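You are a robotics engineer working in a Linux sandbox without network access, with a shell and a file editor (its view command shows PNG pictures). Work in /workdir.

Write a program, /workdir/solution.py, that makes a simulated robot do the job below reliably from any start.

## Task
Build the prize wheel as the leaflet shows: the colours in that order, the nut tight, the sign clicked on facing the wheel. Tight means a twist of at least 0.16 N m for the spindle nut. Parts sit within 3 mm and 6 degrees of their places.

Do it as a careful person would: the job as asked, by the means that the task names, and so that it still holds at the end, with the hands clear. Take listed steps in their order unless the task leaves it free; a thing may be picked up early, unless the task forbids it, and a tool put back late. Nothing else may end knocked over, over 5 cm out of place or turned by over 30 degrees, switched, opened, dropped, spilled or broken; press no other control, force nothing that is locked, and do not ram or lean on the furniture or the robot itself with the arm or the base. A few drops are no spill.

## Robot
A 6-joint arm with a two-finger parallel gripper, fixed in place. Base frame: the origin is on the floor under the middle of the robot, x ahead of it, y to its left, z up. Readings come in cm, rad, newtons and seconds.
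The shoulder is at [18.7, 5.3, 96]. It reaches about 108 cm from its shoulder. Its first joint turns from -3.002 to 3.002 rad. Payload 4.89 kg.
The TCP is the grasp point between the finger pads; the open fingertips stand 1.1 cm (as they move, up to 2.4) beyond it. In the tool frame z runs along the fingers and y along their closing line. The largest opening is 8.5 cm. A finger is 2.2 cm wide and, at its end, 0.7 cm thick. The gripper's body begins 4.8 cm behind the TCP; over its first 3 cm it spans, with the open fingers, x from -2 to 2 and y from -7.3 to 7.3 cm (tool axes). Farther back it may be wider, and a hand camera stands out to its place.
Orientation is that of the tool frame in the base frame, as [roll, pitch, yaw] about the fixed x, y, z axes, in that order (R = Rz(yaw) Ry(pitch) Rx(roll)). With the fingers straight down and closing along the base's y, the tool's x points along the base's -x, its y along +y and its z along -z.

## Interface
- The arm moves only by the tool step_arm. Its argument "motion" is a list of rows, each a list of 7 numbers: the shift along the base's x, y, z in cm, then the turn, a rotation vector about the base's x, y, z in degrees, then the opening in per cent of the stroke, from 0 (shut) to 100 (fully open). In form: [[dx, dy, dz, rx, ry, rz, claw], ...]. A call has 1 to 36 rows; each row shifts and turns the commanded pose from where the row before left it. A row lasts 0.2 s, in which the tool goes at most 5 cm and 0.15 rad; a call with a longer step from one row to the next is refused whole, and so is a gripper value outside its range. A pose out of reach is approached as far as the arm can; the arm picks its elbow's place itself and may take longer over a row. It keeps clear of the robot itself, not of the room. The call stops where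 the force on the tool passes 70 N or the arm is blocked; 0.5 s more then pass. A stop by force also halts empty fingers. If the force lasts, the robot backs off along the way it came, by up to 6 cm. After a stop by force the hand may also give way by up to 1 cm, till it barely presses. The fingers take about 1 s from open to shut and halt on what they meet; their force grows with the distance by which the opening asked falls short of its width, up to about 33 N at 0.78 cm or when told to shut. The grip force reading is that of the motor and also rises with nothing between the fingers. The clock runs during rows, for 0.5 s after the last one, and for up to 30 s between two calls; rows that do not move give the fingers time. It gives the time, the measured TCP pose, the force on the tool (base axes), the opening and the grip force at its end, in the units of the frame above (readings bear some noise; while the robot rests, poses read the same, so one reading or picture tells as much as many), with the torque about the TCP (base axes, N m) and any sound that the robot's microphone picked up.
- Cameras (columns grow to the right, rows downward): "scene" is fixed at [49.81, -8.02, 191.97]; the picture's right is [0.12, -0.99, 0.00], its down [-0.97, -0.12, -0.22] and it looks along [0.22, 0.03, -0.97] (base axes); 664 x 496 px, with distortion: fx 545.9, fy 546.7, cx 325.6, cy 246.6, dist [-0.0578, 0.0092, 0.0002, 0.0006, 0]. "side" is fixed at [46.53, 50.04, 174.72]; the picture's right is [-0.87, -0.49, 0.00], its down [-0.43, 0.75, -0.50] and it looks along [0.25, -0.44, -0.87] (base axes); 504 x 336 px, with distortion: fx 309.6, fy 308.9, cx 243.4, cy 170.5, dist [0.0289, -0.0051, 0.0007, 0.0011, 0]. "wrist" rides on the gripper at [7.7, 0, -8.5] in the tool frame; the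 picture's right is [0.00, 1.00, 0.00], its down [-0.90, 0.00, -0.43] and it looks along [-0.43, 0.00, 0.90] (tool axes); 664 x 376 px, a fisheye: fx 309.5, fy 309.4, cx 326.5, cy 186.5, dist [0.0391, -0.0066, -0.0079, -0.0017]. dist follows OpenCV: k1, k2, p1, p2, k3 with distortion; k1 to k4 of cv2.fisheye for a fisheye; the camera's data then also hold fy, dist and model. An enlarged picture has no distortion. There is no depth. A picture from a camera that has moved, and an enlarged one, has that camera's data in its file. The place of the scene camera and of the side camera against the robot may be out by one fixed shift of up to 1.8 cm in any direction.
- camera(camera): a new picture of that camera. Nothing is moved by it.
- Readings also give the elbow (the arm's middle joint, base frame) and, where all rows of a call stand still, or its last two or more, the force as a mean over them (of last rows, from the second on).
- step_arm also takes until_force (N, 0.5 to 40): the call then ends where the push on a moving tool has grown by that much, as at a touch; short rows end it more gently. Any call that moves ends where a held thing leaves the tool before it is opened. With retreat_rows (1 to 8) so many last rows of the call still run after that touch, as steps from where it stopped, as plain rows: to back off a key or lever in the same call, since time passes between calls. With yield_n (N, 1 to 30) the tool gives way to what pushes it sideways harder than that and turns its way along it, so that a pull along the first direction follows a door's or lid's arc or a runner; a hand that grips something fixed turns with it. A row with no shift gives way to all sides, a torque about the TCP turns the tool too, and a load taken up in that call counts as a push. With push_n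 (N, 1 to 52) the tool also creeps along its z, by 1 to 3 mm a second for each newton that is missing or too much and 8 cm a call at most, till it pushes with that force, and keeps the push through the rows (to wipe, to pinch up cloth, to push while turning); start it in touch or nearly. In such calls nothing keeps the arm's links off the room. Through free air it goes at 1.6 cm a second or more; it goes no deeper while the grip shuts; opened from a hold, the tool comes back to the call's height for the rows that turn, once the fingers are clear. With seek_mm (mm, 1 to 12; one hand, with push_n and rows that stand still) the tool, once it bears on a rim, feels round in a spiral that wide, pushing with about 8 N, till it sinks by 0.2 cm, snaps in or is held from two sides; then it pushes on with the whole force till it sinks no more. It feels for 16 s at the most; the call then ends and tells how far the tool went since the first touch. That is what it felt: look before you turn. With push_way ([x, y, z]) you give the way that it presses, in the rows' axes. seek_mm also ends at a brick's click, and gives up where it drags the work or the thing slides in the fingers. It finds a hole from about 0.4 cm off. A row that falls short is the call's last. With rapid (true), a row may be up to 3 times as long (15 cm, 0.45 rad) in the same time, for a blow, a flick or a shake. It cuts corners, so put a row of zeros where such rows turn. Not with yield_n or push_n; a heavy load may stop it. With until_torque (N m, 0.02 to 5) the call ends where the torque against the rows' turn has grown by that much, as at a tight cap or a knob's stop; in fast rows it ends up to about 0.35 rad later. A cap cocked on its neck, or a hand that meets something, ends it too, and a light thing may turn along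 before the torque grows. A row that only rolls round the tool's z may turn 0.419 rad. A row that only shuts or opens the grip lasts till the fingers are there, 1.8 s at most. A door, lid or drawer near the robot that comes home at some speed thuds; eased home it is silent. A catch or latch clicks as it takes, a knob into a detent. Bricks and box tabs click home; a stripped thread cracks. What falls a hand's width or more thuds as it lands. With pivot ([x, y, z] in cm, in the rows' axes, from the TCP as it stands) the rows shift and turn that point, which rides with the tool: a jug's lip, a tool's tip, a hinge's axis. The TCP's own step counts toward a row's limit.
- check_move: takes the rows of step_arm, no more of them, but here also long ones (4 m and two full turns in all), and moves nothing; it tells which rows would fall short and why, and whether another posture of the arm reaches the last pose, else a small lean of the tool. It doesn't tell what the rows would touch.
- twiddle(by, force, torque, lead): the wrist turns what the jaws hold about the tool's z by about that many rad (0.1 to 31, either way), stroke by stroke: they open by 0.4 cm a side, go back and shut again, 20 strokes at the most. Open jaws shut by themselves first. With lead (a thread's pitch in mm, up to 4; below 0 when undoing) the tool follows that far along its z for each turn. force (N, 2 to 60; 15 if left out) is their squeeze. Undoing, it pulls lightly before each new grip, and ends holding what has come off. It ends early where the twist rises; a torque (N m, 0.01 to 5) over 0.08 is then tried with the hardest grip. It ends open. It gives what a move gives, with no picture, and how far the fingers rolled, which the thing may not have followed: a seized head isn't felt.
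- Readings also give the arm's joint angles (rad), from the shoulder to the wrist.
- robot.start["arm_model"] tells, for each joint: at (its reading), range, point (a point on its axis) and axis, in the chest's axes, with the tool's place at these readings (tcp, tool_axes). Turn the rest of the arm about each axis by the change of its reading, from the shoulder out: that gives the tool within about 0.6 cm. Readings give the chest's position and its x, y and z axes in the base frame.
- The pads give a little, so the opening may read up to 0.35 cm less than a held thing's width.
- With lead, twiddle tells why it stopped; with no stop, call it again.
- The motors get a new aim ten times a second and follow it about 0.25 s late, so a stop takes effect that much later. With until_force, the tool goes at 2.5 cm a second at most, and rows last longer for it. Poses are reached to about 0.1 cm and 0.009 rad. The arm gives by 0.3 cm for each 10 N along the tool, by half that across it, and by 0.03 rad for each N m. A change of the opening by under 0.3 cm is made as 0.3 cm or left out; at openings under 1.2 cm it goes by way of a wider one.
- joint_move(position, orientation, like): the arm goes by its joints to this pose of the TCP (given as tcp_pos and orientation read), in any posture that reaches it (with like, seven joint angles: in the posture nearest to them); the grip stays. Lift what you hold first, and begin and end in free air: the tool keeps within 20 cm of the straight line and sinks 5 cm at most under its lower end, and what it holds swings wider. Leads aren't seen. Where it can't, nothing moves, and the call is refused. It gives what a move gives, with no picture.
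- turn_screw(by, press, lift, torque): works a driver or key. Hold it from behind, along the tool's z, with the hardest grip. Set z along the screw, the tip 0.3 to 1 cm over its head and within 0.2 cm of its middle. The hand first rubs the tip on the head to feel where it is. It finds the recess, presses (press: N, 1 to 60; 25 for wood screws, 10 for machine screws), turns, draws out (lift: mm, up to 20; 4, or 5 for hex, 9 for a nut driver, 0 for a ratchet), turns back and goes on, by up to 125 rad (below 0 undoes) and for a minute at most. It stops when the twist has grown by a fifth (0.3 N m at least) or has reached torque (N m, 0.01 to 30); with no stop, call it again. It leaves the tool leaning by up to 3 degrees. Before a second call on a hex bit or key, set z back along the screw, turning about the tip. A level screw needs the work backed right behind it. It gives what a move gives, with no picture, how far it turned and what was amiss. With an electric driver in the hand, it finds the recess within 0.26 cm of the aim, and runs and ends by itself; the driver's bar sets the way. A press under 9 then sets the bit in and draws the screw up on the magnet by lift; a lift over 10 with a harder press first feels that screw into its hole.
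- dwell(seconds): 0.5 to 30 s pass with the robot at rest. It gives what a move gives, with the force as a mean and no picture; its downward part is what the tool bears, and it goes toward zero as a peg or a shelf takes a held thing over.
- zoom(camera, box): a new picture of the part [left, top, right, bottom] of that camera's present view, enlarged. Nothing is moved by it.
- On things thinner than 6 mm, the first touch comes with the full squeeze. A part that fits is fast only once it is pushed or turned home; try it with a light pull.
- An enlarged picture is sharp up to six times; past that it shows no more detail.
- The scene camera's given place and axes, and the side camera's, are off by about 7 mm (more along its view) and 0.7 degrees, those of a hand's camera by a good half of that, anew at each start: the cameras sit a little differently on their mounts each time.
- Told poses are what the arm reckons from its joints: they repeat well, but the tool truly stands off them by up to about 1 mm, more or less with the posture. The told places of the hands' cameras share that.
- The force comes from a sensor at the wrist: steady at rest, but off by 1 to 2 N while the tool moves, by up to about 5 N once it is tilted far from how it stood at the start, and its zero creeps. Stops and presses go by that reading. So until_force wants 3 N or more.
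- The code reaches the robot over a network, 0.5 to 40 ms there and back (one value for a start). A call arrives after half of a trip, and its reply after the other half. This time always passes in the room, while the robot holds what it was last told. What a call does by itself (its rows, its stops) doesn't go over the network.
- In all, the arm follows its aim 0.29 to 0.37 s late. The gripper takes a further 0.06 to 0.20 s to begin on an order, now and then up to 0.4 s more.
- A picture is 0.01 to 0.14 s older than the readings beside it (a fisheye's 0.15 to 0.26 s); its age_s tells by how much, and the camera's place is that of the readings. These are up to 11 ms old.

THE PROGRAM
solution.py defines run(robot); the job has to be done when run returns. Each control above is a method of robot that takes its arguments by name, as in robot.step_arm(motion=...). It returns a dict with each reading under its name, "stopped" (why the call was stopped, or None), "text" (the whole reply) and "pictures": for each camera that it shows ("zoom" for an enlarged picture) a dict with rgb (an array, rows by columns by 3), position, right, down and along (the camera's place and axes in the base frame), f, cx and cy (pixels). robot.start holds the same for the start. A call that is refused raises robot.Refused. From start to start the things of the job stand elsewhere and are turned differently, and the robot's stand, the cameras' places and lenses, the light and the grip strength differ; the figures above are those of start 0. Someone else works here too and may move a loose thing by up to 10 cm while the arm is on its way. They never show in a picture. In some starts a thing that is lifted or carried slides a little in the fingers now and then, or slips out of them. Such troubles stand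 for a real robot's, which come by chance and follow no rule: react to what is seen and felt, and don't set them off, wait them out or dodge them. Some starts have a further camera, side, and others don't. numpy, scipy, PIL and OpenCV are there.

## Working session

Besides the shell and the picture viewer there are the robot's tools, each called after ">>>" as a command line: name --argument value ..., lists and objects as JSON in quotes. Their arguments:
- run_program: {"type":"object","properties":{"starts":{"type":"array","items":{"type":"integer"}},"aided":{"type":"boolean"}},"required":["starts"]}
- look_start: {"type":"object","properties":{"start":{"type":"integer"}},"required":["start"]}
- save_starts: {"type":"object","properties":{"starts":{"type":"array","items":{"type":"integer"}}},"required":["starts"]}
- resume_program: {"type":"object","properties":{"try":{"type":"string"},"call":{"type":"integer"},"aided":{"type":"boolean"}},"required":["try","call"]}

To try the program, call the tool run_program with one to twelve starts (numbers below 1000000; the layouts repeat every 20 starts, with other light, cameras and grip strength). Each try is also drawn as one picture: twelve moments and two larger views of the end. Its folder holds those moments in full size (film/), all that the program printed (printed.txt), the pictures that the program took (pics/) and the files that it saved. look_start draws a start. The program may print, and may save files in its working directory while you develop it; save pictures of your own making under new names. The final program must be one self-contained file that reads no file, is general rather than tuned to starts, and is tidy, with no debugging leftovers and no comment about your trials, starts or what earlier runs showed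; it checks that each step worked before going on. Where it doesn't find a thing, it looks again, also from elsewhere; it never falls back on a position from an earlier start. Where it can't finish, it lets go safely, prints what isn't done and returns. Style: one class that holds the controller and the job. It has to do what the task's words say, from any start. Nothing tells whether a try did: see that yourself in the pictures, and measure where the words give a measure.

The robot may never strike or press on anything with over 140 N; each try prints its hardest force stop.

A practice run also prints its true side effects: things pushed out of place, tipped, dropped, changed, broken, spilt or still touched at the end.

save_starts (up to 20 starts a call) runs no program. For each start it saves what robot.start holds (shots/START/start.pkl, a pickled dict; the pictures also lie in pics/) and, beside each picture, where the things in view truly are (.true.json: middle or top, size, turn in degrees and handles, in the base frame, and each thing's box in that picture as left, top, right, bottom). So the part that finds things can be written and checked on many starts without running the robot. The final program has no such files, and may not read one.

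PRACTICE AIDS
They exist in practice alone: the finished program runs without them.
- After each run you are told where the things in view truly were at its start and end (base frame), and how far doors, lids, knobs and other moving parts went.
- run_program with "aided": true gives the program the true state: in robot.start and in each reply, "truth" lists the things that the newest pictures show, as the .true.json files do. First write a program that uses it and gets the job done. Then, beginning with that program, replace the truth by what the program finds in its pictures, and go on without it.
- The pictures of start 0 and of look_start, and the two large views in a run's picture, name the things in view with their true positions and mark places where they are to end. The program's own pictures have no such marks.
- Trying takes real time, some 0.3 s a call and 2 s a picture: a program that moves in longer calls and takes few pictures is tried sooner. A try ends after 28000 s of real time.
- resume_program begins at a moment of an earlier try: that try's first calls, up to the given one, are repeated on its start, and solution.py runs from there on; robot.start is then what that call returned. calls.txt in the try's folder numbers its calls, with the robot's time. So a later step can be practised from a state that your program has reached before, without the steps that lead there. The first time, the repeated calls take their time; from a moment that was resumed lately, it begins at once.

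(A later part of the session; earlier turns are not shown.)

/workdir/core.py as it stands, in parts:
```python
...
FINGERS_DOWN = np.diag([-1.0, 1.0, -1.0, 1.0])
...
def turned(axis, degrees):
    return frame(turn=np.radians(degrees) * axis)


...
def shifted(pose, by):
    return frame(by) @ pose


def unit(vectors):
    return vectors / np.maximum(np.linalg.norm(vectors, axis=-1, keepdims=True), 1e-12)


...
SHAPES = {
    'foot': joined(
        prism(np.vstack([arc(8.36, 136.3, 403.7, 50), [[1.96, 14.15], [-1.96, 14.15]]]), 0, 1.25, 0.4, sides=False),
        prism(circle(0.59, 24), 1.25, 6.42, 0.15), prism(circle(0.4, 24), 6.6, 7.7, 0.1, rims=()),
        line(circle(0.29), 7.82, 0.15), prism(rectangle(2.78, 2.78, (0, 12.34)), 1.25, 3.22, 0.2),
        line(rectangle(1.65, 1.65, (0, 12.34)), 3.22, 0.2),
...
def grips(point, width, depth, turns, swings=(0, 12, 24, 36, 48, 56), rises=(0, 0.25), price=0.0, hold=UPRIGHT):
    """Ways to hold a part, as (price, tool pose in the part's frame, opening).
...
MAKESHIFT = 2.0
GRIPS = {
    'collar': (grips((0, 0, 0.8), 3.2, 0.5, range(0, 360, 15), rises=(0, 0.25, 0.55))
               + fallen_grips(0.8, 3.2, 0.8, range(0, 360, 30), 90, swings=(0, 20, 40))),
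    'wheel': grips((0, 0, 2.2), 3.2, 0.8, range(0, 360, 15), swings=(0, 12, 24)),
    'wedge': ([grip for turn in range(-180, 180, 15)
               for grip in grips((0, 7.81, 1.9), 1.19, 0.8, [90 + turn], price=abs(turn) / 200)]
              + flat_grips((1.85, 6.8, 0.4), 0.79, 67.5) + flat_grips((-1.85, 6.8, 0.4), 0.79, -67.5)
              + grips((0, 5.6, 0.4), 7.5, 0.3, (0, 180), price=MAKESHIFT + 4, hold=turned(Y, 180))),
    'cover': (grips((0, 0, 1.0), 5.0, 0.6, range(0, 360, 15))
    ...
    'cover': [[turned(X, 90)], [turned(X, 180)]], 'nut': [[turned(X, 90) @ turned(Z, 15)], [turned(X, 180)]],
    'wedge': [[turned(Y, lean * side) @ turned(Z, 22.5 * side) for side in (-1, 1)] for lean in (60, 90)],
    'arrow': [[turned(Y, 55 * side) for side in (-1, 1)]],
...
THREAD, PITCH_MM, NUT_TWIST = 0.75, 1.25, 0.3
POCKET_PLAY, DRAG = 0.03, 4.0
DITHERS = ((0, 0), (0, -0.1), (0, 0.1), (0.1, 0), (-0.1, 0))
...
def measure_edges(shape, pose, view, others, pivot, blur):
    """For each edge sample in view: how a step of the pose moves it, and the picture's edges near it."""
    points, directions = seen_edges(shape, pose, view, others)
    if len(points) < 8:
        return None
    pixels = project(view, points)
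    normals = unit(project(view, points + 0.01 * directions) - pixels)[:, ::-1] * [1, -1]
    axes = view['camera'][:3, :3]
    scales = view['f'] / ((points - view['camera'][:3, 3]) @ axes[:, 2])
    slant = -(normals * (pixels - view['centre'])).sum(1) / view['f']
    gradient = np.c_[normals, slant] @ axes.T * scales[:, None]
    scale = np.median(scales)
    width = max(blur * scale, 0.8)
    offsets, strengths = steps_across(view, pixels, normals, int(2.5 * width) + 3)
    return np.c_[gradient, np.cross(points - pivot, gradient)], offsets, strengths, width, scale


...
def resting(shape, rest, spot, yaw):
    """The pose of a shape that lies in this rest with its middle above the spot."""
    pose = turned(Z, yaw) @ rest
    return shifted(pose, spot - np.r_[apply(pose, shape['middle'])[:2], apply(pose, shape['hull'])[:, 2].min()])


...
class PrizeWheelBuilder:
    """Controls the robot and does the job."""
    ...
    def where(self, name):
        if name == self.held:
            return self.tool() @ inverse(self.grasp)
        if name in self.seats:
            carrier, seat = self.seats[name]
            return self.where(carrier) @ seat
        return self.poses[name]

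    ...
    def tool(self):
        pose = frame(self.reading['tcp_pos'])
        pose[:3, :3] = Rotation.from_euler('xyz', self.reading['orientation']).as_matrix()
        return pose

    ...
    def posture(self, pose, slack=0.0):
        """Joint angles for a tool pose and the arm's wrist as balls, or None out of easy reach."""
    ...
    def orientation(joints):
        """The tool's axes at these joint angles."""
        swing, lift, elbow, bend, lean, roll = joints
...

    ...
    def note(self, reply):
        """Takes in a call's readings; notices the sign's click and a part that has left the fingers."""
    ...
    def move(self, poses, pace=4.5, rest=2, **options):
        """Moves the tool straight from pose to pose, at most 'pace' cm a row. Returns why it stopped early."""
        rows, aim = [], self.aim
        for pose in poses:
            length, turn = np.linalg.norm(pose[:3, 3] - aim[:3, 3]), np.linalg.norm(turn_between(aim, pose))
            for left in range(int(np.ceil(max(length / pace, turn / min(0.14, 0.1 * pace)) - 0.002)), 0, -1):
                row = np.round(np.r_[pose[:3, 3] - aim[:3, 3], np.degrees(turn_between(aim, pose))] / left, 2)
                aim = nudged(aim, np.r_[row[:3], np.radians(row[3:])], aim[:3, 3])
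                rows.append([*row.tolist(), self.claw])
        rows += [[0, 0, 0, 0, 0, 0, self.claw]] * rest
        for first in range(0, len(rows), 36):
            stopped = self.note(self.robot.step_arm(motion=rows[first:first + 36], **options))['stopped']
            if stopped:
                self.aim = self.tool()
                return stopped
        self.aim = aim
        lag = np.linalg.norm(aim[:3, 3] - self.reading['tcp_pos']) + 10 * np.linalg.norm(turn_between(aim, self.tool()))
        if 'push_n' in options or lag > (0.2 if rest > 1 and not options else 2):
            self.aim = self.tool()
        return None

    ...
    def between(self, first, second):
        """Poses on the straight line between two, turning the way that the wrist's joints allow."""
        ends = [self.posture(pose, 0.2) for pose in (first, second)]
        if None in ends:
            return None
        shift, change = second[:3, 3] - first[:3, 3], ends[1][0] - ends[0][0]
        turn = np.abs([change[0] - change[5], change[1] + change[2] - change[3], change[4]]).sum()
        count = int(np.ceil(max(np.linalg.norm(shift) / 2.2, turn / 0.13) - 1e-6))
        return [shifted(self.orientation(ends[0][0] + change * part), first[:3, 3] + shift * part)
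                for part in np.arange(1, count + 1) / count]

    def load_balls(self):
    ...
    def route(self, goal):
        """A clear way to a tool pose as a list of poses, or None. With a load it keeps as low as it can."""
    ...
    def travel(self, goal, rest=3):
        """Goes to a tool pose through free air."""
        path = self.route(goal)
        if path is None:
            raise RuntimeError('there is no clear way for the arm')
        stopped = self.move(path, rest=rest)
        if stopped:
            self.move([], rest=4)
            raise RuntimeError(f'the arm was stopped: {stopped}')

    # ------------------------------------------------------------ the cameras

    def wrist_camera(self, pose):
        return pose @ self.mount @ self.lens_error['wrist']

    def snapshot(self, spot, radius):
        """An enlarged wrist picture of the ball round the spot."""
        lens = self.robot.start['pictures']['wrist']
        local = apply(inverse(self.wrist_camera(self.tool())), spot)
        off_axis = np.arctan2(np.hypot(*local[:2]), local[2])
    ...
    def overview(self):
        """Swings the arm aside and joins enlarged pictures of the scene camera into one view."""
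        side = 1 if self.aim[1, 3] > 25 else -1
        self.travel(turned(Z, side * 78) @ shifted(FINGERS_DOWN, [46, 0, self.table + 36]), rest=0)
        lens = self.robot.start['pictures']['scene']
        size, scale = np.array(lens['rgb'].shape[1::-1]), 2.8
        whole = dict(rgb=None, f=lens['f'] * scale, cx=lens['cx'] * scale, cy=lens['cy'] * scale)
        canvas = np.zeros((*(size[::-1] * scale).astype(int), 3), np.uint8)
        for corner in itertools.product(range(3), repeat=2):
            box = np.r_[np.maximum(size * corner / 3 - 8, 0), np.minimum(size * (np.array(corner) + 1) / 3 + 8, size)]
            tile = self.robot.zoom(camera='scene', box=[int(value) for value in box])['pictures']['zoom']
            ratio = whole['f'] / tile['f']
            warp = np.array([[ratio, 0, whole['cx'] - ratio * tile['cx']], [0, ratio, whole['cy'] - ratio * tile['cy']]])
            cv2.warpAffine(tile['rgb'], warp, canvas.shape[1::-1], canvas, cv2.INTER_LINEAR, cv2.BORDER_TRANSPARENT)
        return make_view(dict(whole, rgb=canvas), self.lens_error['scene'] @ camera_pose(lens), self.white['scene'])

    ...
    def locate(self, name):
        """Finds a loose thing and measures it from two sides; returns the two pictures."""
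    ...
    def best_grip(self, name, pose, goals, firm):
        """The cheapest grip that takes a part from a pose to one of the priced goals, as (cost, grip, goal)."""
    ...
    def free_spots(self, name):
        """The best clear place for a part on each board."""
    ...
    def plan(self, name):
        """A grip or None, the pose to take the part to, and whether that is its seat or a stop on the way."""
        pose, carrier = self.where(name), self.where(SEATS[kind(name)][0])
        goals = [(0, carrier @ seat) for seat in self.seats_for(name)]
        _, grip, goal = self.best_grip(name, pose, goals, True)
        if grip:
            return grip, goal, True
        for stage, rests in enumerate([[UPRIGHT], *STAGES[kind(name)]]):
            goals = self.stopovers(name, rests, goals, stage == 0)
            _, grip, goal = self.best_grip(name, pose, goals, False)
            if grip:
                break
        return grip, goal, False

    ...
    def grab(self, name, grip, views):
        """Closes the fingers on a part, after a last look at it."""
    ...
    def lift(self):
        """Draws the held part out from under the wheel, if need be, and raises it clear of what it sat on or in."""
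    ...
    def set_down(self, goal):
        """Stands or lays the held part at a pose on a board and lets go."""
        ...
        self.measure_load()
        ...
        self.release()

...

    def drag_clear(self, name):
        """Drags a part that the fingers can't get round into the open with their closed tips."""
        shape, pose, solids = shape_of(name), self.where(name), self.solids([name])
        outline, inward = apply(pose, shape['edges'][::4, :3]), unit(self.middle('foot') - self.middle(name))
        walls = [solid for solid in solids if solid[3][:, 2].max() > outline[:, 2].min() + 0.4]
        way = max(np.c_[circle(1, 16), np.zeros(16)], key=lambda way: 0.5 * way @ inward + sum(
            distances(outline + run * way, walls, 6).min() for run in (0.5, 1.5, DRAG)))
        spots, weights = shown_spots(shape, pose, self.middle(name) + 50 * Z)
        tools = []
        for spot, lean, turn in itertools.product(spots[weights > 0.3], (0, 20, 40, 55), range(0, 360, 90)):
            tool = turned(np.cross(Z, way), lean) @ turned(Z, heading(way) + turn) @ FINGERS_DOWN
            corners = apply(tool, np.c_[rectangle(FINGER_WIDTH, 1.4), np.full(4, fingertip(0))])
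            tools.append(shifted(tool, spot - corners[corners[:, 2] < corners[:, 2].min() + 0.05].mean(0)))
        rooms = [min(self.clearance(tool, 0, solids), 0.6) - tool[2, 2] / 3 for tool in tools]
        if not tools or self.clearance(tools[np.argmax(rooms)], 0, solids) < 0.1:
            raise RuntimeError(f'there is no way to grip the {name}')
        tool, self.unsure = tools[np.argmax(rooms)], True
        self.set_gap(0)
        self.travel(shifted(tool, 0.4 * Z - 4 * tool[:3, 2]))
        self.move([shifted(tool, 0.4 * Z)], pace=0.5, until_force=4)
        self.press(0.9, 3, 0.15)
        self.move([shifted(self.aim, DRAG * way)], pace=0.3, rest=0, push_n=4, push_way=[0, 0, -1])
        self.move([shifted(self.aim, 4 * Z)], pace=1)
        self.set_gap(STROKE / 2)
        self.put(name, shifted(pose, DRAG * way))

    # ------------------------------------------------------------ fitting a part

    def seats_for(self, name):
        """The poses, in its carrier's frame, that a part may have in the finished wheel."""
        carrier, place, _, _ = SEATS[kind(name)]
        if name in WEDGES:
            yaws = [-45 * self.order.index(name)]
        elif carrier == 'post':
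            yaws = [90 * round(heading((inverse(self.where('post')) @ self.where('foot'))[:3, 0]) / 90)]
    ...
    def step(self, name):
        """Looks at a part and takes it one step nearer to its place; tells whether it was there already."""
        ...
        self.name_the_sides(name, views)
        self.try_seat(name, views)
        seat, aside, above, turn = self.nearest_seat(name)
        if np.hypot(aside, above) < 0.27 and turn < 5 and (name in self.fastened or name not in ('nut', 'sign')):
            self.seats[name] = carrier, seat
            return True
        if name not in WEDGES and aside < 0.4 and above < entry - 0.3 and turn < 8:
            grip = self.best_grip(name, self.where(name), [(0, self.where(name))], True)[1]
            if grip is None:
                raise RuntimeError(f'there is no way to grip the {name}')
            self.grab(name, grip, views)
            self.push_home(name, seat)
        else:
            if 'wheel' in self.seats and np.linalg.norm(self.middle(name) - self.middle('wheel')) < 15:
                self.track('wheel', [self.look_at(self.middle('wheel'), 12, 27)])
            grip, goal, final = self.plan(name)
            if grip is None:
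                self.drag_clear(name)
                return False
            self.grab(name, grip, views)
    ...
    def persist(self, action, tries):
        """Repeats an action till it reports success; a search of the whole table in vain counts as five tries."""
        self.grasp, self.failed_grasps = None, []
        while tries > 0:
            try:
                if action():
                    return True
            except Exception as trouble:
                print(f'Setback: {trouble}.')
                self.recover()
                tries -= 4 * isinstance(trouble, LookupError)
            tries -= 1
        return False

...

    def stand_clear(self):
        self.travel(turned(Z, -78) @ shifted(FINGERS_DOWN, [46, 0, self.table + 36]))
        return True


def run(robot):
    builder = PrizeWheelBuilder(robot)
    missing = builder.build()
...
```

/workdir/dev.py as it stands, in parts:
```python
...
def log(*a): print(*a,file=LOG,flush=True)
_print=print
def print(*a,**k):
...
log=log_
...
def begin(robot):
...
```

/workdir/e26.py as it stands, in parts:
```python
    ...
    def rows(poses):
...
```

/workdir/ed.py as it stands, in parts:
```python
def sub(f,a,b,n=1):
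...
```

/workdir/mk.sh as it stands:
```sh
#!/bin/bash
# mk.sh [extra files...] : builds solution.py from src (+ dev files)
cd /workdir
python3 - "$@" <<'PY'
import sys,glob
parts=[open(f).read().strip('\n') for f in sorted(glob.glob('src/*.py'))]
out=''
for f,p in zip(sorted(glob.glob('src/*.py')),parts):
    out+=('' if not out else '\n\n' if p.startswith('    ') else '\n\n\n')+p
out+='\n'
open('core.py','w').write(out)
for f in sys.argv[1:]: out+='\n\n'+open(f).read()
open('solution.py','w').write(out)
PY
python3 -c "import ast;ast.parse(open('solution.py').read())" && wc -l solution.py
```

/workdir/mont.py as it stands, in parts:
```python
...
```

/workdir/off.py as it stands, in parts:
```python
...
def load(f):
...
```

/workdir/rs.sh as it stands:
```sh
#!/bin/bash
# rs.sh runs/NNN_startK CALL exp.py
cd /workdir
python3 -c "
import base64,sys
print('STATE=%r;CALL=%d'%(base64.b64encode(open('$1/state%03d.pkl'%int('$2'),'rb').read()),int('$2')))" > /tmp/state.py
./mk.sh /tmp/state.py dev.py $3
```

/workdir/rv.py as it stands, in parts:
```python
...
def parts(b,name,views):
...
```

```bash
cd /workdir; cut -c1-190 runs/042_start41/log.txt | awk '($3==0 && $4==0) || $2==110'
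```

```text
-90 85 0 0 r 41 [-1.9   0.06  2.35  2.41  1.57 -0.33] would fall short: row 8, 9, 10, 11, 12, 13, 14, 15, 16, 17, 18, 19 (row 8: the arm would meet the robot's body; short by 0.5 cm an
-90 100 0 0 r 41 [-1.9  -0.19  2.11  1.92  1.57 -0.33] would fall short: row 8, 9, 10, 11, 12, 13, 14, 15, 16, 17, 18, 19 (row 8: the arm would meet the robot's body; short by 1.8 cm an
-90 110 0 0 r 41 [-1.9  -0.25  1.89  1.65  1.57 -0.33] would fall short: row 8, 9, 10, 11, 12, 13, 14, 15, 16, 17, 18, 19 (row 8: the arm would meet the robot's body; short by 2.0 cm an
-90 110 -12 0 r 37 [-1.89 -0.22  1.83  1.42  1.64 -0.32] would fall short: row 10, 11, 12, 13, 14, 15, 16, 17, 18, 19 (row 10: the arm would meet the robot's body; short by 0.9 cm and 0.0
-90 110 30 0 r 53 [-1.9  -0.18  2.05  2.37  1.41 -0.29] would fall short: row 2, 3, 4, 5, 6, 7, 8, 9, 10, 11, 12, 13, 14, 15, 16, 17, 18, 19 (row 2: the arm would meet the robot's body; 
-90 110 0 -80 r 41 [-1.9  -0.25  1.89  1.65  1.57  1.06] would fall short: row 8, 9, 10, 11, 12, 13, 14, 15, 16, 17, 18, 19 (row 8: the arm would meet the robot's body; short by 2.0 cm an
-90 110 0 80 r 41 [-1.9  -0.25  1.89  1.65  1.57 -1.73] would fall short: row 8, 9, 10, 11, 12, 13, 14, 15, 16, 17, 18, 19 (row 8: the arm would meet the robot's body; short by 2.0 cm an
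-90 125 0 0 r 53 [-1.83  0.09  1.2   1.29  1.57 -0.26] would fall short: row 2, 3, 4, 5, 6, 7, 8, 9, 10, 11, 12, 13, 14, 15, 16, 17, 18, 19 (row 2: the arm would meet the robot's body; 
-60 85 0 0 r 21 [-1.74 -0.73  2.79  2.06  1.57 -0.69] would fall short: row 18, 19 (row 18: the arm would meet the robot's body; short by 1.4 cm and 0.0 rad; no clear posture reaches t
-60 100 0 0 r None None every row is in reach
-60 110 0 0 r None None every row is in reach
-60 110 -12 0 r None None every row is in reach
-60 110 30 0 r 25 None would fall short: row 16, 17, 18, 19 (row 16: the arm can't take that pose from this posture; short by 0.5 cm and 0.0 rad; no clea
-60 110 0 -80 r None None every row is in reach
-60 110 0 80 r None None every row is in reach
-60 125 0 0 r None None every row is in reach
-30 85 0 0 r 21 [-1.21 -0.73  2.79  2.06  1.57 -0.69] would fall short: row 18, 19 (row 18: the arm would meet the robot's body; short by 1.4 cm and 0.0 rad; no clear posture reaches t
-30 100 0 0 r None None every row is in reach
-30 110 0 0 r None None every row is in reach
-30 110 -12 0 r None None every row is in reach
-30 110 30 0 r 25 None would fall short: row 16, 17, 18, 19 (row 16: the arm can't take that pose from this posture; short by 0.5 cm and 0.0 rad; no clea
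-30 110 0 -80 r None None every row is in reach
-30 110 0 80 r None None every row is in reach
-30 125 0 0 r None None every row is in reach
0 85 0 0 r 21 [-0.69 -0.73  2.79  2.06  1.57 -0.69] would fall short: row 18, 19 (row 18: the arm would meet the robot's body; short by 1.5 cm and 0.0 rad; no clear posture reaches t
0 100 0 0 r None None every row is in reach
0 110 0 0 r None None every row is in reach
0 110 -12 0 r None None every row is in reach
0 110 30 0 r 25 None would fall short: row 16, 17, 18, 19 (row 16: the arm can't take that pose from this posture; short by 0.5 cm and 0.0 rad; no clea
0 110 0 -80 r None None every row is in reach
0 110 0 80 r None None every row is in reach
0 125 0 0 r None None every row is in reach
30 85 0 0 r 21 [-0.17 -0.73  2.79  2.06  1.57 -0.69] would fall short: row 18, 19 (row 18: the arm would meet the robot's body; short by 1.4 cm and 0.0 rad; no clear posture reaches t
30 100 0 0 r None None every row is in reach
30 110 0 0 r None None every row is in reach
30 110 -12 0 r None None every row is in reach
30 110 30 0 r 25 None would fall short: row 16, 17, 18, 19 (row 16: the arm can't take that pose from this posture; short by 0.5 cm and 0.0 rad; no clea
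30 110 0 -80 r None None every row is in reach
30 110 0 80 r None None every row is in reach
30 125 0 0 r None None every row is in reach
45 85 0 0 r 21 [ 0.09 -0.73  2.79  2.06  1.57 -0.69] would fall short: row 18, 19 (row 18: the arm would meet the robot's body; short by 1.4 cm and 0.0 rad; no clear posture reaches t
45 100 0 0 r None None every row is in reach
45 110 0 0 r None None every row is in reach
45 110 -12 0 r None None every row is in reach
45 110 30 0 r 25 None would fall short: row 16, 17, 18, 19 (row 16: the arm can't take that pose from this posture; short by 0.5 cm and 0.0 rad; no clea
45 110 0 -80 r None None every row is in reach
45 110 0 80 r None None every row is in reach
45 125 0 0 r None None every row is in reach
60 85 0 0 r 21 [ 0.36 -0.73  2.79  2.06  1.57 -0.69] would fall short: row 18, 19 (row 18: the arm would meet the robot's body; short by 1.4 cm and 0.0 rad; no clear posture reaches t
60 100 0 0 r 35 [ 0.65 -0.36  2.23  1.87  1.57 -0.39] would fall short: row 11, 12, 13, 14, 15, 16, 17, 18, 19 (row 11: the arm would meet the robot's body; short by 0.6 cm and 0.0 rad
60 110 0 0 r 37 [ 0.68 -0.35  1.97  1.61  1.57 -0.37] would fall short: row 10, 11, 12, 13, 14, 15, 16, 17, 18, 19 (row 10: the arm would meet the robot's body; short by 0.7 cm and 0.0
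60 110 -12 0 r 31 [ 0.67 -0.37  1.94  1.37  1.65 -0.37] would fall short: row 13, 14, 15, 16, 17, 18, 19 (row 13: the arm would meet the robot's body; short by 1.5 cm and 0.0 rad; anothe
60 110 30 0 r 45 [ 0.63 -0.41  2.2   2.28  1.37 -0.37] would fall short: row 6, 7, 8, 9, 10, 11, 12, 13, 14, 15, 16, 17, 18, 19 (row 6: the arm would meet the robot's body; short by 2.1
60 110 0 -80 r 37 [ 0.68 -0.35  1.97  1.61  1.57  1.03] would fall short: row 10, 11, 12, 13, 14, 15, 16, 17, 18, 19 (row 10: the arm would meet the robot's body; short by 0.7 cm and 0.0
60 110 0 80 r 37 [ 0.68 -0.35  1.97  1.61  1.57 -1.77] would fall short: row 10, 11, 12, 13, 14, 15, 16, 17, 18, 19 (row 10: the arm would meet the robot's body; short by 0.7 cm and 0.0
60 125 0 0 r 33 [ 0.63 -0.4   1.6   1.2   1.57 -0.42] would fall short: row 12, 13, 14, 15, 16, 17, 18, 19 (row 12: the arm would meet the robot's body; short by 2.1 cm and 0.0 rad; an
75 85 0 0 r 27 [ 0.79 -0.38  2.68  2.31  1.57 -0.52] would fall short: row 15, 16, 17, 18, 19 (row 15: the arm would meet the robot's body; short by 1.6 cm and 0.0 rad; no clear postu
75 100 0 0 r 37 [ 0.94 -0.3   2.19  1.89  1.57 -0.37] would fall short: row 10, 11, 12, 13, 14, 15, 16, 17, 18, 19 (row 10: the arm would meet the robot's body; short by 0.7 cm and 0.0
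75 110 0 0 r 39 [ 0.96 -0.3   1.93  1.63  1.57 -0.35] would fall short: row 9, 10, 11, 12, 13, 14, 15, 16, 17, 18, 19 (row 9: the arm would meet the robot's body; short by 0.7 cm and 0
75 110 -12 0 r 33 [ 0.95 -0.32  1.91  1.39  1.64 -0.35] would fall short: row 12, 13, 14, 15, 16, 17, 18, 19 (row 12: the arm would meet the robot's body; short by 1.6 cm and 0.0 rad; no
75 110 30 0 r 49 [ 0.94 -0.29  2.13  2.33  1.39 -0.32] would fall short: row 4, 5, 6, 7, 8, 9, 10, 11, 12, 13, 14, 15, 16, 17, 18, 19 (row 4: the arm would meet the robot's body; short 
75 110 0 -80 r 39 [ 0.96 -0.3   1.93  1.63  1.57  1.05] would fall short: row 9, 10, 11, 12, 13, 14, 15, 16, 17, 18, 19 (row 9: the arm would meet the robot's body; short by 0.7 cm and 0
75 110 0 80 r 39 [ 0.96 -0.3   1.93  1.63  1.57 -1.75] would fall short: row 9, 10, 11, 12, 13, 14, 15, 16, 17, 18, 19 (row 9: the arm would meet the robot's body; short by 0.7 cm and 0
75 125 0 0 r 37 [ 0.94 -0.3   1.54  1.24  1.57 -0.37] would fall short: row 10, 11, 12, 13, 14, 15, 16, 17, 18, 19 (row 10: the arm would meet the robot's body; short by 1.0 cm and 0.0
90 85 0 0 r 27 [ 1.05 -0.38  2.68  2.31  1.57 -0.52] would fall short: row 15, 16, 17, 18, 19 (row 15: the arm would meet the robot's body; short by 2.0 cm and 0.0 rad; no clear postu
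90 100 0 0 r 37 [ 1.2  -0.3   2.19  1.89  1.57 -0.37] would fall short: row 10, 11, 12, 13, 14, 15, 16, 17, 18, 19 (row 10: the arm would meet the robot's body; short by 0.5 cm and 0.0
90 110 0 0 r 37 [ 1.2  -0.35  1.97  1.61  1.57 -0.37] would fall short: row 10, 11, 12, 13, 14, 15, 16, 17, 18, 19 (row 10: the arm would meet the robot's body; short by 2.0 cm and 0.0
90 110 -12 0 r 33 [ 1.21 -0.32  1.91  1.39  1.64 -0.35] would fall short: row 12, 13, 14, 15, 16, 17, 18, 19 (row 12: the arm would meet the robot's body; short by 1.1 cm and 0.0 rad; an
90 110 30 0 r 47 [ 1.18 -0.35  2.17  2.31  1.38 -0.35] would fall short: row 5, 6, 7, 8, 9, 10, 11, 12, 13, 14, 15, 16, 17, 18, 19 (row 5: the arm would meet the robot's body; short by 
90 110 0 -80 r 37 [ 1.2  -0.35  1.97  1.61  1.57  1.03] would fall short: row 10, 11, 12, 13, 14, 15, 16, 17, 18, 19 (row 10: the arm would meet the robot's body; short by 2.3 cm and 0.0
90 110 0 80 r 37 [ 1.2  -0.35  1.97  1.61  1.57 -1.77] would fall short: row 10, 11, 12, 13, 14, 15, 16, 17, 18, 19 (row 10: the arm would meet the robot's body; short by 2.3 cm and 0.0
90 125 0 0 r 37 [ 1.2  -0.3   1.54  1.24  1.57 -0.37] would fall short: row 10, 11, 12, 13, 14, 15, 16, 17, 18, 19 (row 10: the arm would meet the robot's body; short by 0.5 cm and 0.0
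```

```bash
cd /workdir; cat ed.py; python3 - <<'E'
from ed import *
import re
s=open(H).read()
a=s.index("    def drag_clear(self, name):"); b=s.index("    # ------------------------------------------------------------ fitting a part")
s=s[:a]+s[b:]
s=s.replace('''"""A grip or None, the pose to take the part to, and whether that is its seat or a stop on the way."""''','''"""A grip, the pose to take the part to, and whether that is its seat or a stop on the way."""''')
s=s.replace("""            if grip:
                break
        return grip, goal, False
""","""            if grip:
                return grip, goal, False
        raise LookupError(f'there is no way to grip the {name}')
""")
open(H,'w').write(s)
sub(J,"""            if grip is None:
                self.drag_clear(name)
                return False
""","")
sub(J,"a search of the whole table in vain counts as five tries","a whole search in vain counts as five tries")
sub(M,"POCKET_PLAY, DRAG = 0.03, 4.0","POCKET_PLAY = 0.03")
sub(A,"""            return None
        end = bend - self.side_offset * left
""","""            return None
        if swing < -1.85 - slack or (swing > 0.3 and lift < -0.22 - slack):
            # Here the arm would meet the robot's own body.
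            return None
        end = bend - self.side_offset * left
""")
sub(A,"""            stopped = self.note(self.robot.step_arm(motion=rows[first:first + 36], **options))['stopped']
            if stopped:
                self.aim = self.tool()
                return stopped
""","""            reply = self.note(self.robot.step_arm(motion=rows[first:first + 36], **options))
            if reply['stopped'] or 'out of reach' in reply['text']:
                self.aim = self.tool()
                return reply['stopped'] or 'out of reach'
""")
sub(A,'''        """Poses on the straight line between two, turning the way that the wrist's joints allow."""''','''        """Poses on the line between two, bent round the robot and turning the way that the wrist's joints allow."""''')
sub(A,"""        return [shifted(self.orientation(ends[0][0] + change * part), first[:3, 3] + shift * part)
                for part in np.arange(1, count + 1) / count]
""","""        parts = np.linspace(0, 1, count + 1)
        outward = (first[:3, 3] + shift * parts[:, None] - self.shoulder) * [1, 1, 0]
        radii = np.linalg.norm(outward, axis=1, keepdims=True)
        bulges = unit(outward) * np.maximum(min(*radii[[0, -1], 0], 45) - radii, 0)
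        return [shifted(self.orientation(ends[0][0] + change * part), first[:3, 3] + shift * part + bulge)
                for part, bulge in zip(parts, bulges)][1:]
""")
sub(A,"""        side = 1 if self.aim[1, 3] > 25 else -1
        self.travel(turned(Z, side * 78) @ shifted(FINGERS_DOWN, [46, 0, self.table + 36]), rest=0)
""","""        self.stand_clear()
""")
sub(J,"""
    def stand_clear(self):
        self.travel(turned(Z, -78) @ shifted(FINGERS_DOWN, [46, 0, self.table + 36]))
        return True
""","")
sub(A,"""    # ------------------------------------------------------------ the cameras
""","""    def stand_clear(self):
        \"\"\"Takes the arm away from the work and out of the scene camera's view.\"\"\"
        self.travel(turned(Z, -78) @ shifted(FINGERS_DOWN, [46, 0, self.table + 36]))
        return True

    # ------------------------------------------------------------ the cameras
""")
sub(A,'"""Swings the arm aside and joins enlarged pictures of the scene camera into one view."""','"""Joins enlarged pictures of the scene camera into one view of the whole table."""')
E
grep -n "def plan" -A4 dev.py; cat mc.py; cat t10.py
```

```text
def sub(f,a,b,n=1):
    s=open(f).read(); assert a in s,(f,a); open(f,'w').write(s.replace(a,b,n))
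def between(f,a,b,new):
    s=open(f).read(); i=s.index(a); j=s.index(b,i) if b else len(s); open(f,'w').write(s[:i]+new+s[j:])
G,M,V,A,F,H,J=['src/%s.py'%n for n in('10_geometry','20_models','30_vision','40_arm','50_find','60_handle','70_job')]
85:    def plan(s,name):
86-        t0=time.time(); g,goal,final=super().plan(name)
87-        if g is None: log('*** no grip',name,'%.0fs'%(time.time()-t0))
88-        elif g[0]>.8 or not final: log('  plan',name,final,'price %.2f width %.2f tool tilt %.0f -> %.0f  %.1fs'%(g[0],g[2],angle(-(s.where(name)@g[1])[:3,2],Z),angle(-(goal@g[1])[:3,2],Z),time.time()-t0),goal[:3,3])
89-        return g,goal,final
from t10 import *
import glob,re,collections
rng=np.random.default_rng(int(sys.argv[1])); names=sys.argv[3:]; N=int(sys.argv[2])
from scipy.spatial import ConvexHull
def stable(name):
    sh=shape_of(name); H=ConvexHull(sh['hull']); com={'wedge':np.array([0,6.6,.6]),'sign':np.array([0,0,2.7]),'arrow':np.array([0,-1.1,.58]),'post':np.array([0,0,3.6])}.get(kind(name),sh['middle']); out=[]
    for tri,eq in zip(H.simplices,H.equations):
        P=sh['hull'][tri]; q=com-(eq[:3]@com+eq[3])*eq[:3]; w=np.linalg.lstsq(np.vstack([P.T,np.ones(3)]),np.r_[q,1],rcond=None)[0]
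        if w.min()>-1e-6: out.append(Rotation.align_vectors([-Z],[eq[:3]])[0].as_matrix())
    groups=collections.defaultdict(list)
    for R in out:
        T=np.eye(4); T[:3,:3]=R; groups[round(tilt(T)/8)].append(T)
    return list(groups.values())
runs=sorted(glob.glob('runs/038_start*')+glob.glob('runs/032_start3[2-9]'))
for name in names:
    G=stable(name); res=collections.defaultdict(list)
    for i in range(N):
        run=runs[rng.integers(len(runs))]; n=re.search(r'#(\d+) step '+name,open(run+'/log.txt').read())[1]; b=state(run+'/state%03d.pkl'%int(n)); sh=shape_of(name)
        g=G[i%len(G)]; rest=g[rng.integers(len(g))]; sol=b.solids([name])
        for _ in range(200):
            u=rng.random(); spot=b.middle(name)*u+b.where('foot')[:3,3]*(1-u)+np.r_[rng.normal(0,4,2),0]; spot[2]=b.floor_under(spot,[name])+.001
            p=resting(sh,rest,spot,rng.random()*360); E=apply(p,sh['edges'][:,:3])
            if distances(E,sol,1).min()>-.11: break
        b.poses[name]=p; b.name_the_sides(name,[]) if name in('collar','arrow') else None; t0=time.time()
        try: ok=1; assert b.plan(name)[0]
        except AssertionError: ok=0; pickle.dump(b.__dict__,open('/tmp/mc_%s_%s_%d.pkl'%(name,sys.argv[1],i),'wb')); print('  none',name,i,run[5:],'tilt %.0f'%tilt(p),b.middle(name),'foot d %.1f'%np.linalg.norm((b.middle(name)-b.where('foot')[:3,3])[:2]),'reach %.0f'%np.linalg.norm((b.middle(name)-b.shoulder)[:2]),flush=True)
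        res[round(tilt(rest))].append((ok,time.time()-t0))
    print(name,{k:'%d/%d %.0fs'%(sum(x[0] for x in v),len(v),max(x[1] for x in v)) for k,v in res.items()},flush=True)
import pickle,sys,time
from core import *
np.set_printoptions(precision=2,suppress=True,linewidth=200)
def state(f):
    st=pickle.load(open(f,'rb')); b=PrizeWheelBuilder.__new__(PrizeWheelBuilder); b.failed_grasps=[]; b.__dict__.update(st); b.reading=st['last']; return b
if __name__=='__main__':
    import glob
    b=state(sorted(glob.glob('runs/017_start0/state*.pkl'))[-1])
    p=b.where('sign'); print(p, b.middle('sign'),b.free_spots('sign'))
    sol=b.solids(['sign'])
    for g in GRIPS['sign']:
        t=p@g[1]
        if t[2,2]<-.4: print('%.1f'%g[0],t[:3,3],t[:3,2],t[:3,0],'%.2f %.2f'%(b.clearance(t,g[2],sol),b.clearance(t,g[2]+1.4,sol)),b.grip_cost(p,g,sol,1.4)) if b.clearance(t,g[2],sol)>-9 else None
    t0=time.time(); g,goal,fin=b.plan('sign'); print(g,goal,fin,time.time()-t0)
    b.poses['sign']=goal
    t0=time.time(); g,goal,fin=b.plan('sign'); print(g,goal,fin,time.time()-t0,b.poses['sign']@g[1],goal@g[1])
```

```bash
cd /workdir; ./mk.sh >/dev/null; python3 - <<'E'
import pickle,glob,types
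from core import *
np.set_printoptions(precision=2,suppress=True,linewidth=200)
for f in sorted(glob.glob('shots/*/start.pkl')):
    s=pickle.load(open(f,'rb')); b=PrizeWheelBuilder(types.SimpleNamespace(start=s))
    p=turned(Z, -78) @ shifted(FINGERS_DOWN, [46, 0, 111])
    print(f,b.shoulder,b.aim[:3,3],b.posture(b.aim)[0][:2],b.posture(p)[0][:2],len(b.route(p)))
b.aim=turned(Z,50)@shifted(FINGERS_DOWN,[60,0,85]); r=b.route(p); print(np.array([np.r_[q[:3,3],b.posture(q,.1)[0][:2]] for q in r[::4]]))
E
```

```text
shots/0/start.pkl [ 6.    0.   95.98] [ 36.45 -38.41 108.68] [-1.18 -0.04] [-1.79 -0.14] 15
shots/1/start.pkl [ 6.    0.01 96.  ] [ 38.77  30.05 105.05] [ 0.44 -0.14] [-1.79 -0.14] 39
shots/10/start.pkl [ 6.    0.03 95.99] [ 52.86 -25.34 103.27] [-0.75  0.09] [-1.79 -0.14] 24
shots/11/start.pkl [ 6.02  0.02 95.99] [ 41.45 -27.48 108.32] [-0.96 -0.14] [-1.79 -0.14] 19
shots/12/start.pkl [ 6.    0.   95.98] [ 55.93  -3.57 107.71] [-0.34 -0.01] [-1.79 -0.14] 31
shots/13/start.pkl [ 6.  0. 96.] [ 60.81  -3.95 107.73] [-0.32  0.11] [-1.79 -0.14] 32
shots/14/start.pkl [ 6.    0.01 95.99] [ 55.49  -7.94 107.62] [-0.43 -0.01] [-1.79 -0.14] 29
shots/15/start.pkl [ 6.   -0.02 96.  ] [ 36.23  31.01 108.05] [ 0.48 -0.18] [-1.79 -0.14] 39
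shots/16/start.pkl [ 6.   -0.01 96.  ] [ 49.58  22.32 107.55] [ 0.2  -0.04] [-1.79 -0.14] 38
shots/17/start.pkl [ 6.01  0.   96.  ] [ 55.64  32.85 109.75] [0.36 0.21] [-1.79 -0.14] 44
shots/18/start.pkl [ 5.98  0.   95.98] [ 55.97  -3.11 106.1 ] [-0.33 -0.  ] [-1.79 -0.14] 31
shots/19/start.pkl [ 5.99  0.   95.99] [ 54.2   14.32 104.02] [0.02 0.01] [-1.79 -0.14] 36
shots/2/start.pkl [ 5.99  0.01 96.01] [ 56.91  10.36 107.73] [-0.06  0.04] [-1.79 -0.14] 36
shots/3/start.pkl [ 5.99  0.   96.  ] [ 43.16  -0.84 101.81] [-0.39 -0.31] [-1.79 -0.14] 28
shots/4/start.pkl [ 5.99  0.01 95.99] [ 41.82  23.89 102.15] [ 0.27 -0.15] [-1.79 -0.14] 37
shots/5/start.pkl [ 6.01 -0.01 96.01] [ 60.29   4.56 108.47] [-0.16  0.09] [-1.79 -0.14] 35
shots/6/start.pkl [ 6.    0.01 96.01] [ 41.   -47.5  102.02] [-1.16  0.23] [-1.79 -0.14] 17
shots/7/start.pkl [ 6.  0. 96.] [ 58.94 -12.05 101.85] [-0.47  0.13] [-1.79 -0.14] 30
shots/8/start.pkl [ 6.    0.01 96.01] [ 29.61 -52.98 110.23] [-1.38  0.18] [-1.79 -0.14] 13
shots/9/start.pkl [ 6.01 -0.01 96.  ] [ 60.72   7.33 110.51] [-0.11  0.1 ] [-1.79 -0.14] 36
[[ 38.57  45.96  85.     0.71   0.38]
 [ 35.99  37.88  87.31   0.62   0.17]
 [ 36.47  33.12  89.62   0.52   0.06]
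 [ 39.88  29.62  91.93   0.42   0.02]
 [ 44.38  23.5   94.24   0.25  -0.02]
 [ 49.32  12.21  96.56  -0.03  -0.05]
 [ 50.52  -6.62  98.87  -0.45  -0.07]
 [ 42.32 -26.59 101.18  -0.93  -0.1 ]
 [ 30.21 -37.95 103.49  -1.31  -0.11]
 [ 20.84 -42.5  105.8   -1.54  -0.13]
 [ 14.59 -44.18 108.11  -1.68  -0.14]
 [ 10.39 -44.8  110.42  -1.78  -0.14]]
```

```bash
cd /workdir; python3 - <<'E'
from ed import *
sub(M,"""              + grips((0, 5.6, 0.4), 7.5, 0.3, (0, 180), price=MAKESHIFT + 4, hold=turned(Y, 180))),""",
"""              + grips((0, 8.74, 0.4), 6.8, 1.0, (90, 270), rises=(0,), price=MAKESHIFT + 3, hold=turned(X, -90))),""")
sub(M,"""    'wedge': [[turned(Y, lean * side) @ turned(Z, 22.5 * side) for side in (-1, 1)] for lean in (60, 90)],""",
"""    'wedge': [[turned(X, 65)], *([turned(Y, lean * side) @ turned(Z, 22.5 * side) for side in (-1, 1)]
                                 for lean in (60, 90))],""")
sub(M,"""    'wedge': [[turned(X, 65)], *([turned(Y, lean * side) @ turned(Z, 22.5 * side) for side in (-1, 1)]
                                 for lean in (60, 90))],""",
"""    'wedge': [[turned(X, 65), *(turned(Y, 60 * side) @ turned(Z, 22.5 * side) for side in (-1, 1))],
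              [turned(Y, 90 * side) @ turned(Z, 22.5 * side) for side in (-1, 1)]],""")
sub('mc.py',"except AssertionError","except LookupError")
sub('dev.py',"""        if g is None: log('*** no grip',name,'%.0fs'%(time.time()-t0))
        elif g""","        if g")
E
./mk.sh; (timeout 500 python3 mc.py 1 18 red > /tmp/mc1.txt 2>&1 &  timeout 500 python3 mc.py 2 18 pink > /tmp/mc2.txt 2>&1; wait); cat /tmp/mc1.txt /tmp/mc2.txt
```

```text
1620 solution.py
  none red 1 038_start48 tilt 140 [ 66.99 -23.99  79.7 ] foot d 7.2 reach 66
  none red 12 038_start46 tilt 158 [ 79.61 -27.04  76.73] foot d 28.4 reach 78
red {158: '2/3 34s', 140: '2/3 52s', 131: '3/3 1s', 118: '3/3 50s', 90: '3/3 0s', 0: '3/3 0s'}
  none pink 6 038_start41 tilt 158 [ 79.41 -28.98  75.69] foot d 33.5 reach 79
  none pink 14 038_start47 tilt 131 [ 82.99 -33.9   78.7 ] foot d 27.3 reach 84
pink {161: '1/1 1s', 140: '3/3 1s', 131: '2/3 38s', 118: '3/3 58s', 90: '3/3 1s', 0: '3/3 0s', 158: '1/2 40s'}
```

```bash
cd /workdir; grep -n "step red\|step white" runs/038_start41/log.txt; cat > e27.py <<'E'
def run(robot):
    b=begin(robot); name='red'
    views=b.locate(name); keep=GRIPS['wedge']
    GRIPS['wedge']=grips((0,8.74,0.4),6.8,0.25,(90,270),(48,56),rises=(0,))
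    goals=[(0,resting(SHAPES['wedge'],turned(X,106),spot,yaw)) for spot in b.free_spots(name) for yaw in range(0,360,30)]
    _,grip,goal=b.best_grip(name,b.where(name),goals,False); GRIPS['wedge']=keep
    b.grab(name,grip,views); b.lift(); b.set_down(goal); log('*** flipped')
    _print(name,b.persist(lambda:b.step(name),8))
E
n=$(grep -m1 "step red" runs/038_start41/log.txt | sed 's/#\([0-9]*\).*/\1/'); echo $n; ./rs.sh runs/038_start41 $n e27.py
```

```text
21:#82 step red t=178
27:#99 step red t=208
31:#103 step white t=213
45:#132 step white t=263
82
1757 solution.py
```

>>> resume_program --try "038_start41" --call 82 --aided true

```text
start 41: the program crashed; ended at 202 s after 11 calls; force stops 0; side effects: none; picture: runs/043_start41/film.png
truly, at the start (base frame, cm): prize wheel foot middle [66.4, 0.4, 78.9], turned -91.0 degrees; bearing collar middle [61.7, 51.1, 75.8], turned 115.0 degrees; spinning wheel middle [63.4, 27.3, 77.4], turned -86.0 degrees; red prize wedge middle [60.2, -31.2, 77.3], turned -90.0 degrees; white prize wedge middle [68.0, -13.9, 76.4], turned 95.0 degrees; blue prize wedge middle [47.8, -24.6, 77.3], turned 36.0 degrees; yellow prize wedge middle [84.1, -38.0, 76.4], turned 142.0 degrees; green prize wedge middle [50.9, -48.1, 76.4], turned 155.0 degrees; pink prize wedge middle [70.2, -31.2, 77.3], turned -90.0 degrees; black prize wedge middle [47.0, -9.3, 76.4], turned -99.0 degrees; orange prize wedge middle [45.0, 6.3, 76.4], turned 10.0 degrees; hub cover middle [45.2, 39.5, 76.6], turned 166.0 degrees; pointer post middle [52.7, 18.2, 80.2], turned -86.0 degrees; pointer arrow middle [61.4, -39.4, 76.5], turned 89.0 degrees; spindle nut middle [65.0, 44.7, 75.7], turned 106.0 degrees;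 prize wheel sign middle [75.9, 41.5, 76.2], turned 2.0 degrees
truly, at the end (base frame, cm): prize wheel foot middle [66.4, 0.4, 78.9], turned -91.0 degrees; bearing collar middle [63.5, 0.5, 77.0], turned 67.0 degrees; spinning wheel middle [63.5, 0.4, 79.3], turned -91.0 degrees; red prize wedge middle [58.9, -31.0, 77.3], turned -88.0 degrees; white prize wedge middle [68.0, -13.9, 76.4], turned 95.0 degrees; blue prize wedge middle [47.8, -24.6, 77.3], turned 36.0 degrees; yellow prize wedge middle [84.1, -38.0, 76.4], turned 142.0 degrees; green prize wedge middle [50.9, -48.1, 76.4], turned 155.0 degrees; pink prize wedge middle [70.2, -31.2, 77.3], turned -90.0 degrees; black prize wedge middle [47.0, -9.3, 76.4], turned -99.0 degrees; orange prize wedge middle [45.0, 6.3, 76.4], turned 10.0 degrees; hub cover middle [45.2, 39.5, 76.6], turned 166.0 degrees; pointer post middle [52.7, 18.2, 80.2], turned -86.0 degrees; pointer arrow middle [61.4, -39.4, 76.5], turned 89.0 degrees; spindle nut middle [65.0, 44.7, 75.7], turned 106.0 degrees; prize wheel sign middle [75.9, 41.5, 76.2], turned 2.0 degrees
Traceback (most recent call last):
  File "solution.py", line 1756, in run
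    b.grab(name,grip,views); b.lift(); b.set_down(goal); log('*** flipped')
    ~~~~~~^^^^^^^^^^^^^^^^^
  File "solution.py", line 1302, in grab
    raise RuntimeError(f'the fingers did not get round the {name}')
RuntimeError: the fingers did not get round the red
```

```bash
cd /workdir; ls -d runs/043*; cat runs/043*/log.txt | cut -c1-220; cat runs/043*/printed.txt | tail
```

```text
runs/043_start41
  #86 located red 0.80 [ 60.2 -31.2  77.2] err [ 0.01  0.03 -0.15] tilt 0.3/0 
  File "<frozen runpy>", line 203, in _run_module_as_main
  File "<frozen runpy>", line 88, in _run_code
  File "solution.py", line 1756, in run
    b.grab(name,grip,views); b.lift(); b.set_down(goal); log('*** flipped')
    ~~~~~~^^^^^^^^^^^^^^^^^
  File "solution.py", line 1302, in grab
    raise RuntimeError(f'the fingers did not get round the {name}')
RuntimeError: the fingers did not get round the red
```

```bash
cd /workdir; cat > e27.py <<'E'
def run(robot):
    b=begin(robot); name='red'
    views=b.locate(name)
    goals=[(0,resting(SHAPES['wedge'],turned(X,112),spot,yaw)) for spot in b.free_spots(name) for yaw in range(0,360,30)]
    _,grip,goal=b.best_grip(name,b.where(name),goals,False)
    b.grab(name,grip,views); b.lift(); b.set_down(goal); log('*** flipped')
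    _print(name,b.persist(lambda:b.step(name),8))
E
./rs.sh runs/038_start41 82 e27.py
```

```text
1756 solution.py
```

>>> resume_program --try "038_start41" --call 82 --aided true

```text
start 41: the program ran to its end; ended at 469 s after 99 calls; force stops 0; side effects: none; picture: runs/044_start41/film.png
truly, at the start (base frame, cm): prize wheel foot middle [66.4, 0.4, 78.9], turned -91.0 degrees; bearing collar middle [61.7, 51.1, 75.8], turned 115.0 degrees; spinning wheel middle [63.4, 27.3, 77.4], turned -86.0 degrees; red prize wedge middle [60.2, -31.2, 77.3], turned -90.0 degrees; white prize wedge middle [68.0, -13.9, 76.4], turned 95.0 degrees; blue prize wedge middle [47.8, -24.6, 77.3], turned 36.0 degrees; yellow prize wedge middle [84.1, -38.0, 76.4], turned 142.0 degrees; green prize wedge middle [50.9, -48.1, 76.4], turned 155.0 degrees; pink prize wedge middle [70.2, -31.2, 77.3], turned -90.0 degrees; black prize wedge middle [47.0, -9.3, 76.4], turned -99.0 degrees; orange prize wedge middle [45.0, 6.3, 76.4], turned 10.0 degrees; hub cover middle [45.2, 39.5, 76.6], turned 166.0 degrees; pointer post middle [52.7, 18.2, 80.2], turned -86.0 degrees; pointer arrow middle [61.4, -39.4, 76.5], turned 89.0 degrees; spindle nut middle [65.0, 44.7, 75.7], turned 106.0 degrees; prize wheel sign middle [75.9, 41.5, 76.2], turned 2.0 degrees
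truly, at the end (base frame, cm): prize wheel foot middle [66.4, 0.4, 78.9], turned -91.0 degrees; spinning wheel middle [63.4, 0.4, 79.3], turned -91.0 degrees; red prize wedge middle [69.2, 0.3, 79.8], turned -91.0 degrees; white prize wedge middle [68.0, -13.9, 76.4], turned 95.0 degrees; blue prize wedge middle [47.8, -24.6, 77.3], turned 36.0 degrees; yellow prize wedge middle [84.1, -38.0, 76.4], turned 142.0 degrees; green prize wedge middle [50.9, -48.1, 76.4], turned 155.0 degrees; pink prize wedge middle [70.2, -31.2, 77.3], turned -90.0 degrees; black prize wedge middle [47.0, -9.3, 76.4], turned -99.0 degrees; orange prize wedge middle [45.0, 6.3, 76.4], turned 10.0 degrees; hub cover middle [45.2, 39.5, 76.6], turned 166.0 degrees; pointer post middle [52.7, 18.2, 80.2], turned -86.0 degrees; pointer arrow middle [61.4, -39.4, 76.5], turned 89.0 degrees; spindle nut middle [65.0, 44.7, 75.7], turned 106.0 degrees; prize wheel sign middle [75.9, 41.5, 76.2], turned 2.0 degrees; prize wheel leaflet middle [93.6, 2.5, 88.3], turned -89.0 degrees
Setback: the red has slipped out of the fingers.
red True
```

```bash
cd /workdir; ls -d runs/044*; cat runs/044*/log.txt | cut -c1-220; cat runs/044*/printed.txt | tail
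```

```text
runs/044_start41
  #86 located red 0.83 [ 60.2 -31.2  77.2] err [ 0.    0.03 -0.13] tilt 0.3/0 
  #94 load red [0.48 0.86] moved [-0.06  0.02 -0.06] [-0.  -0.1 -0.6] err [0.03 0.   0.05] tilt 111.6/111
   #96 step until_force=3 p [ 55.84 -23.35  82.08] f [-3.1  0.8  2. ] gap 1.2 | stopped in row 7: force
*** flipped
#98 step red t=212
  #100 recognise red False [ 58.67 -24.97  79.16] 2.5 err [ 1.57 -0.97  2.56] tilt 112.0/160
  #104 hunt red True err [ 0.09  0.   -0.08] tilt 160.1/160 26s
  #110 recognise red False [ 58.67 -24.97  79.16] 12 err [ 1.57 -0.97  2.56] tilt 112.0/160
  #114 hunt red False err [ 1.57 -0.97  2.56] tilt 112.0/160 26s
  #118 hunt red False err [ 1.57 -0.97  2.56] tilt 112.0/160 24s
  #130 recognise red False [ 57.22 -23.96  77.02] 3 err [ 1.57 -0.97  2.56] tilt 112.0/160
  #132 recognise red False [ 55.03 -23.86  77.03] 3 err [ 1.57 -0.97  2.56] tilt 112.0/160
  #134 recognise red False [ 55.07 -24.02  77.03] 3 err [ 1.57 -0.97  2.56] tilt 112.0/160
  #136 recognise red True [ 56.16 -22.63  77.03] 3 err [ 0.51 -0.27  0.6 ] tilt 9.3/160
  #140 recognise red False [ 70.09 -30.9   77.22] 3 err [ 1.57 -0.97  2.56] tilt 112.0/160
  #144 hunt red True err [ 0.05  0.02 -0.01] tilt 160.0/160 21s
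  #148 located red 0.60 [ 57.2 -24.   76.6] err [ 0.06  0.01 -0.05] tilt 160.2/160 
  plan red False price 5.96 width 6.80 tool tilt 46 -> 49  0.3s [ 57.7  -24.37  74.09]
   #155 step  p [ 59.92 -25.51  85.8 ] f [ 1.   0.  -1.2] gap 1.2 | stopped in row 12: the held thing left the tool; the commanded pose is now the measured one
*** Setback: the red has slipped out of the fingers.
#156 step red t=406
  #160 hunt red True err [ 0.02  0.03 -0.17] tilt 1.2/0 24s
  #164 located red 0.76 [ 59.2 -25.   77.1] err [ 0.04  0.03 -0.24] tilt 0.2/0 
  #172 load red [0.65 0.87] moved [-0.11 -0.02  0.03] [-0.1 -0.8  0.1] err [-0.1   0.08 -0.22] tilt 0.9/0
  #173 track wheel True [0.95] moved [ 0.   -0.03 -0.02] [-0. -0.  0.] err [-0.02  0.04 -0.12] tilt 0.0/0
   #175 step until_force=5 p [71.45  0.32 81.57] f [-0.6  0.7  0.6] gap 1.2 | stopped in row 8: force
  #175 pushed red True short -0.18
#177 step red t=464
  #181 located red 0.76 [69.1  0.3 79.8] err [-0.09 -0.    0.04] tilt 4.4/0 aside 0.07 above 0.23 turn 4.5
  #181 track wheel True [0.93 0.93] moved [-0.03  0.01  0.01] [ 0.  -0.1 -0.3] err [ 0.05  0.05 -0.11] tilt 0.1/0
  seat red [0.76 0.77] before [0.08 0.22 4.33] after [ 0.16 -0.    0.74]
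Setback: the red has slipped out of the fingers.
red True
```

```bash
cd /workdir; ls runs/044_start41 runs/044_start41/film; tail -32 runs/044_start41/calls.txt | head -14; python3 mont.py a 3 0.6 runs/044_start41/d104* runs/044_start41/d148* runs/044_start41/d15* runs/044_start41/d160*; ls v | grep '^a'
```

```text
runs/044_start41:
calls.txt
d086_loc_red.jpg
d089_refit_red.jpg
d094_load_red.jpg
d100_rec_red.jpg
d104_hunt_red.jpg
d110_rec_red.jpg
d114_hunt_red.jpg
d118_hunt_red.jpg
d130_rec_red.jpg
d132_rec_red.jpg
d134_rec_red.jpg
d136_rec_red.jpg
d140_rec_red.jpg
d144_hunt_red.jpg
d148_loc_red.jpg
d151_refit_red.jpg
d160_hunt_red.jpg
d164_loc_red.jpg
d167_refit_red.jpg
d172_load_red.jpg
d173_track_wheel.jpg
d181_loc_red.jpg
d181_track_wheel.jpg
film
film.png
log.txt
pics
printed.txt
solution.py
state098.pkl
state156.pkl
state177.pkl

runs/044_start41/film:
00_178s.png
01_188s.png
02_210s.png
03_222s.png
04_251s.png
05_266s.png
06_331s.png
07_350s.png
08_387s.png
09_409s.png
10_462s.png
11_469s.png
150 394.1 s step_arm
151 394.2 s zoom
152 397.0 s step_arm
153 399.0 s step_arm
154 401.1 s step_arm
155 404.1 s step_arm
156 405.8 s step_arm
157 408.6 s step_arm
158 408.6 s zoom
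159 411.3 s step_arm
160 411.4 s zoom
161 438.3 s step_arm
162 438.3 s zoom
163 440.6 s step_arm
a.pngTraceback (most recent call last):
  File "/workdir/mont.py", line 12, in <module>
    mont(sys.argv[4:],sys.argv[1],int(sys.argv[2]),float(sys.argv[3]))
    ~~~~^^^^^^^^^^^^^^^^^^^^^^^^^^^^^^^^^^^^^^^^^^^^^^^^^^^^^^^^^^^^^^
  File "/workdir/mont.py", line 10, in mont
    cv2.imwrite(out,M)
    ~~~~~~~~~~~^^^^^^^
cv2.error: OpenCV(4.12.0) /io/opencv/modules/imgcodecs/src/loadsave.cpp:1051: error: (-2:Unspecified error) could not find a writer for the specified extension in function 'imwrite_'
```

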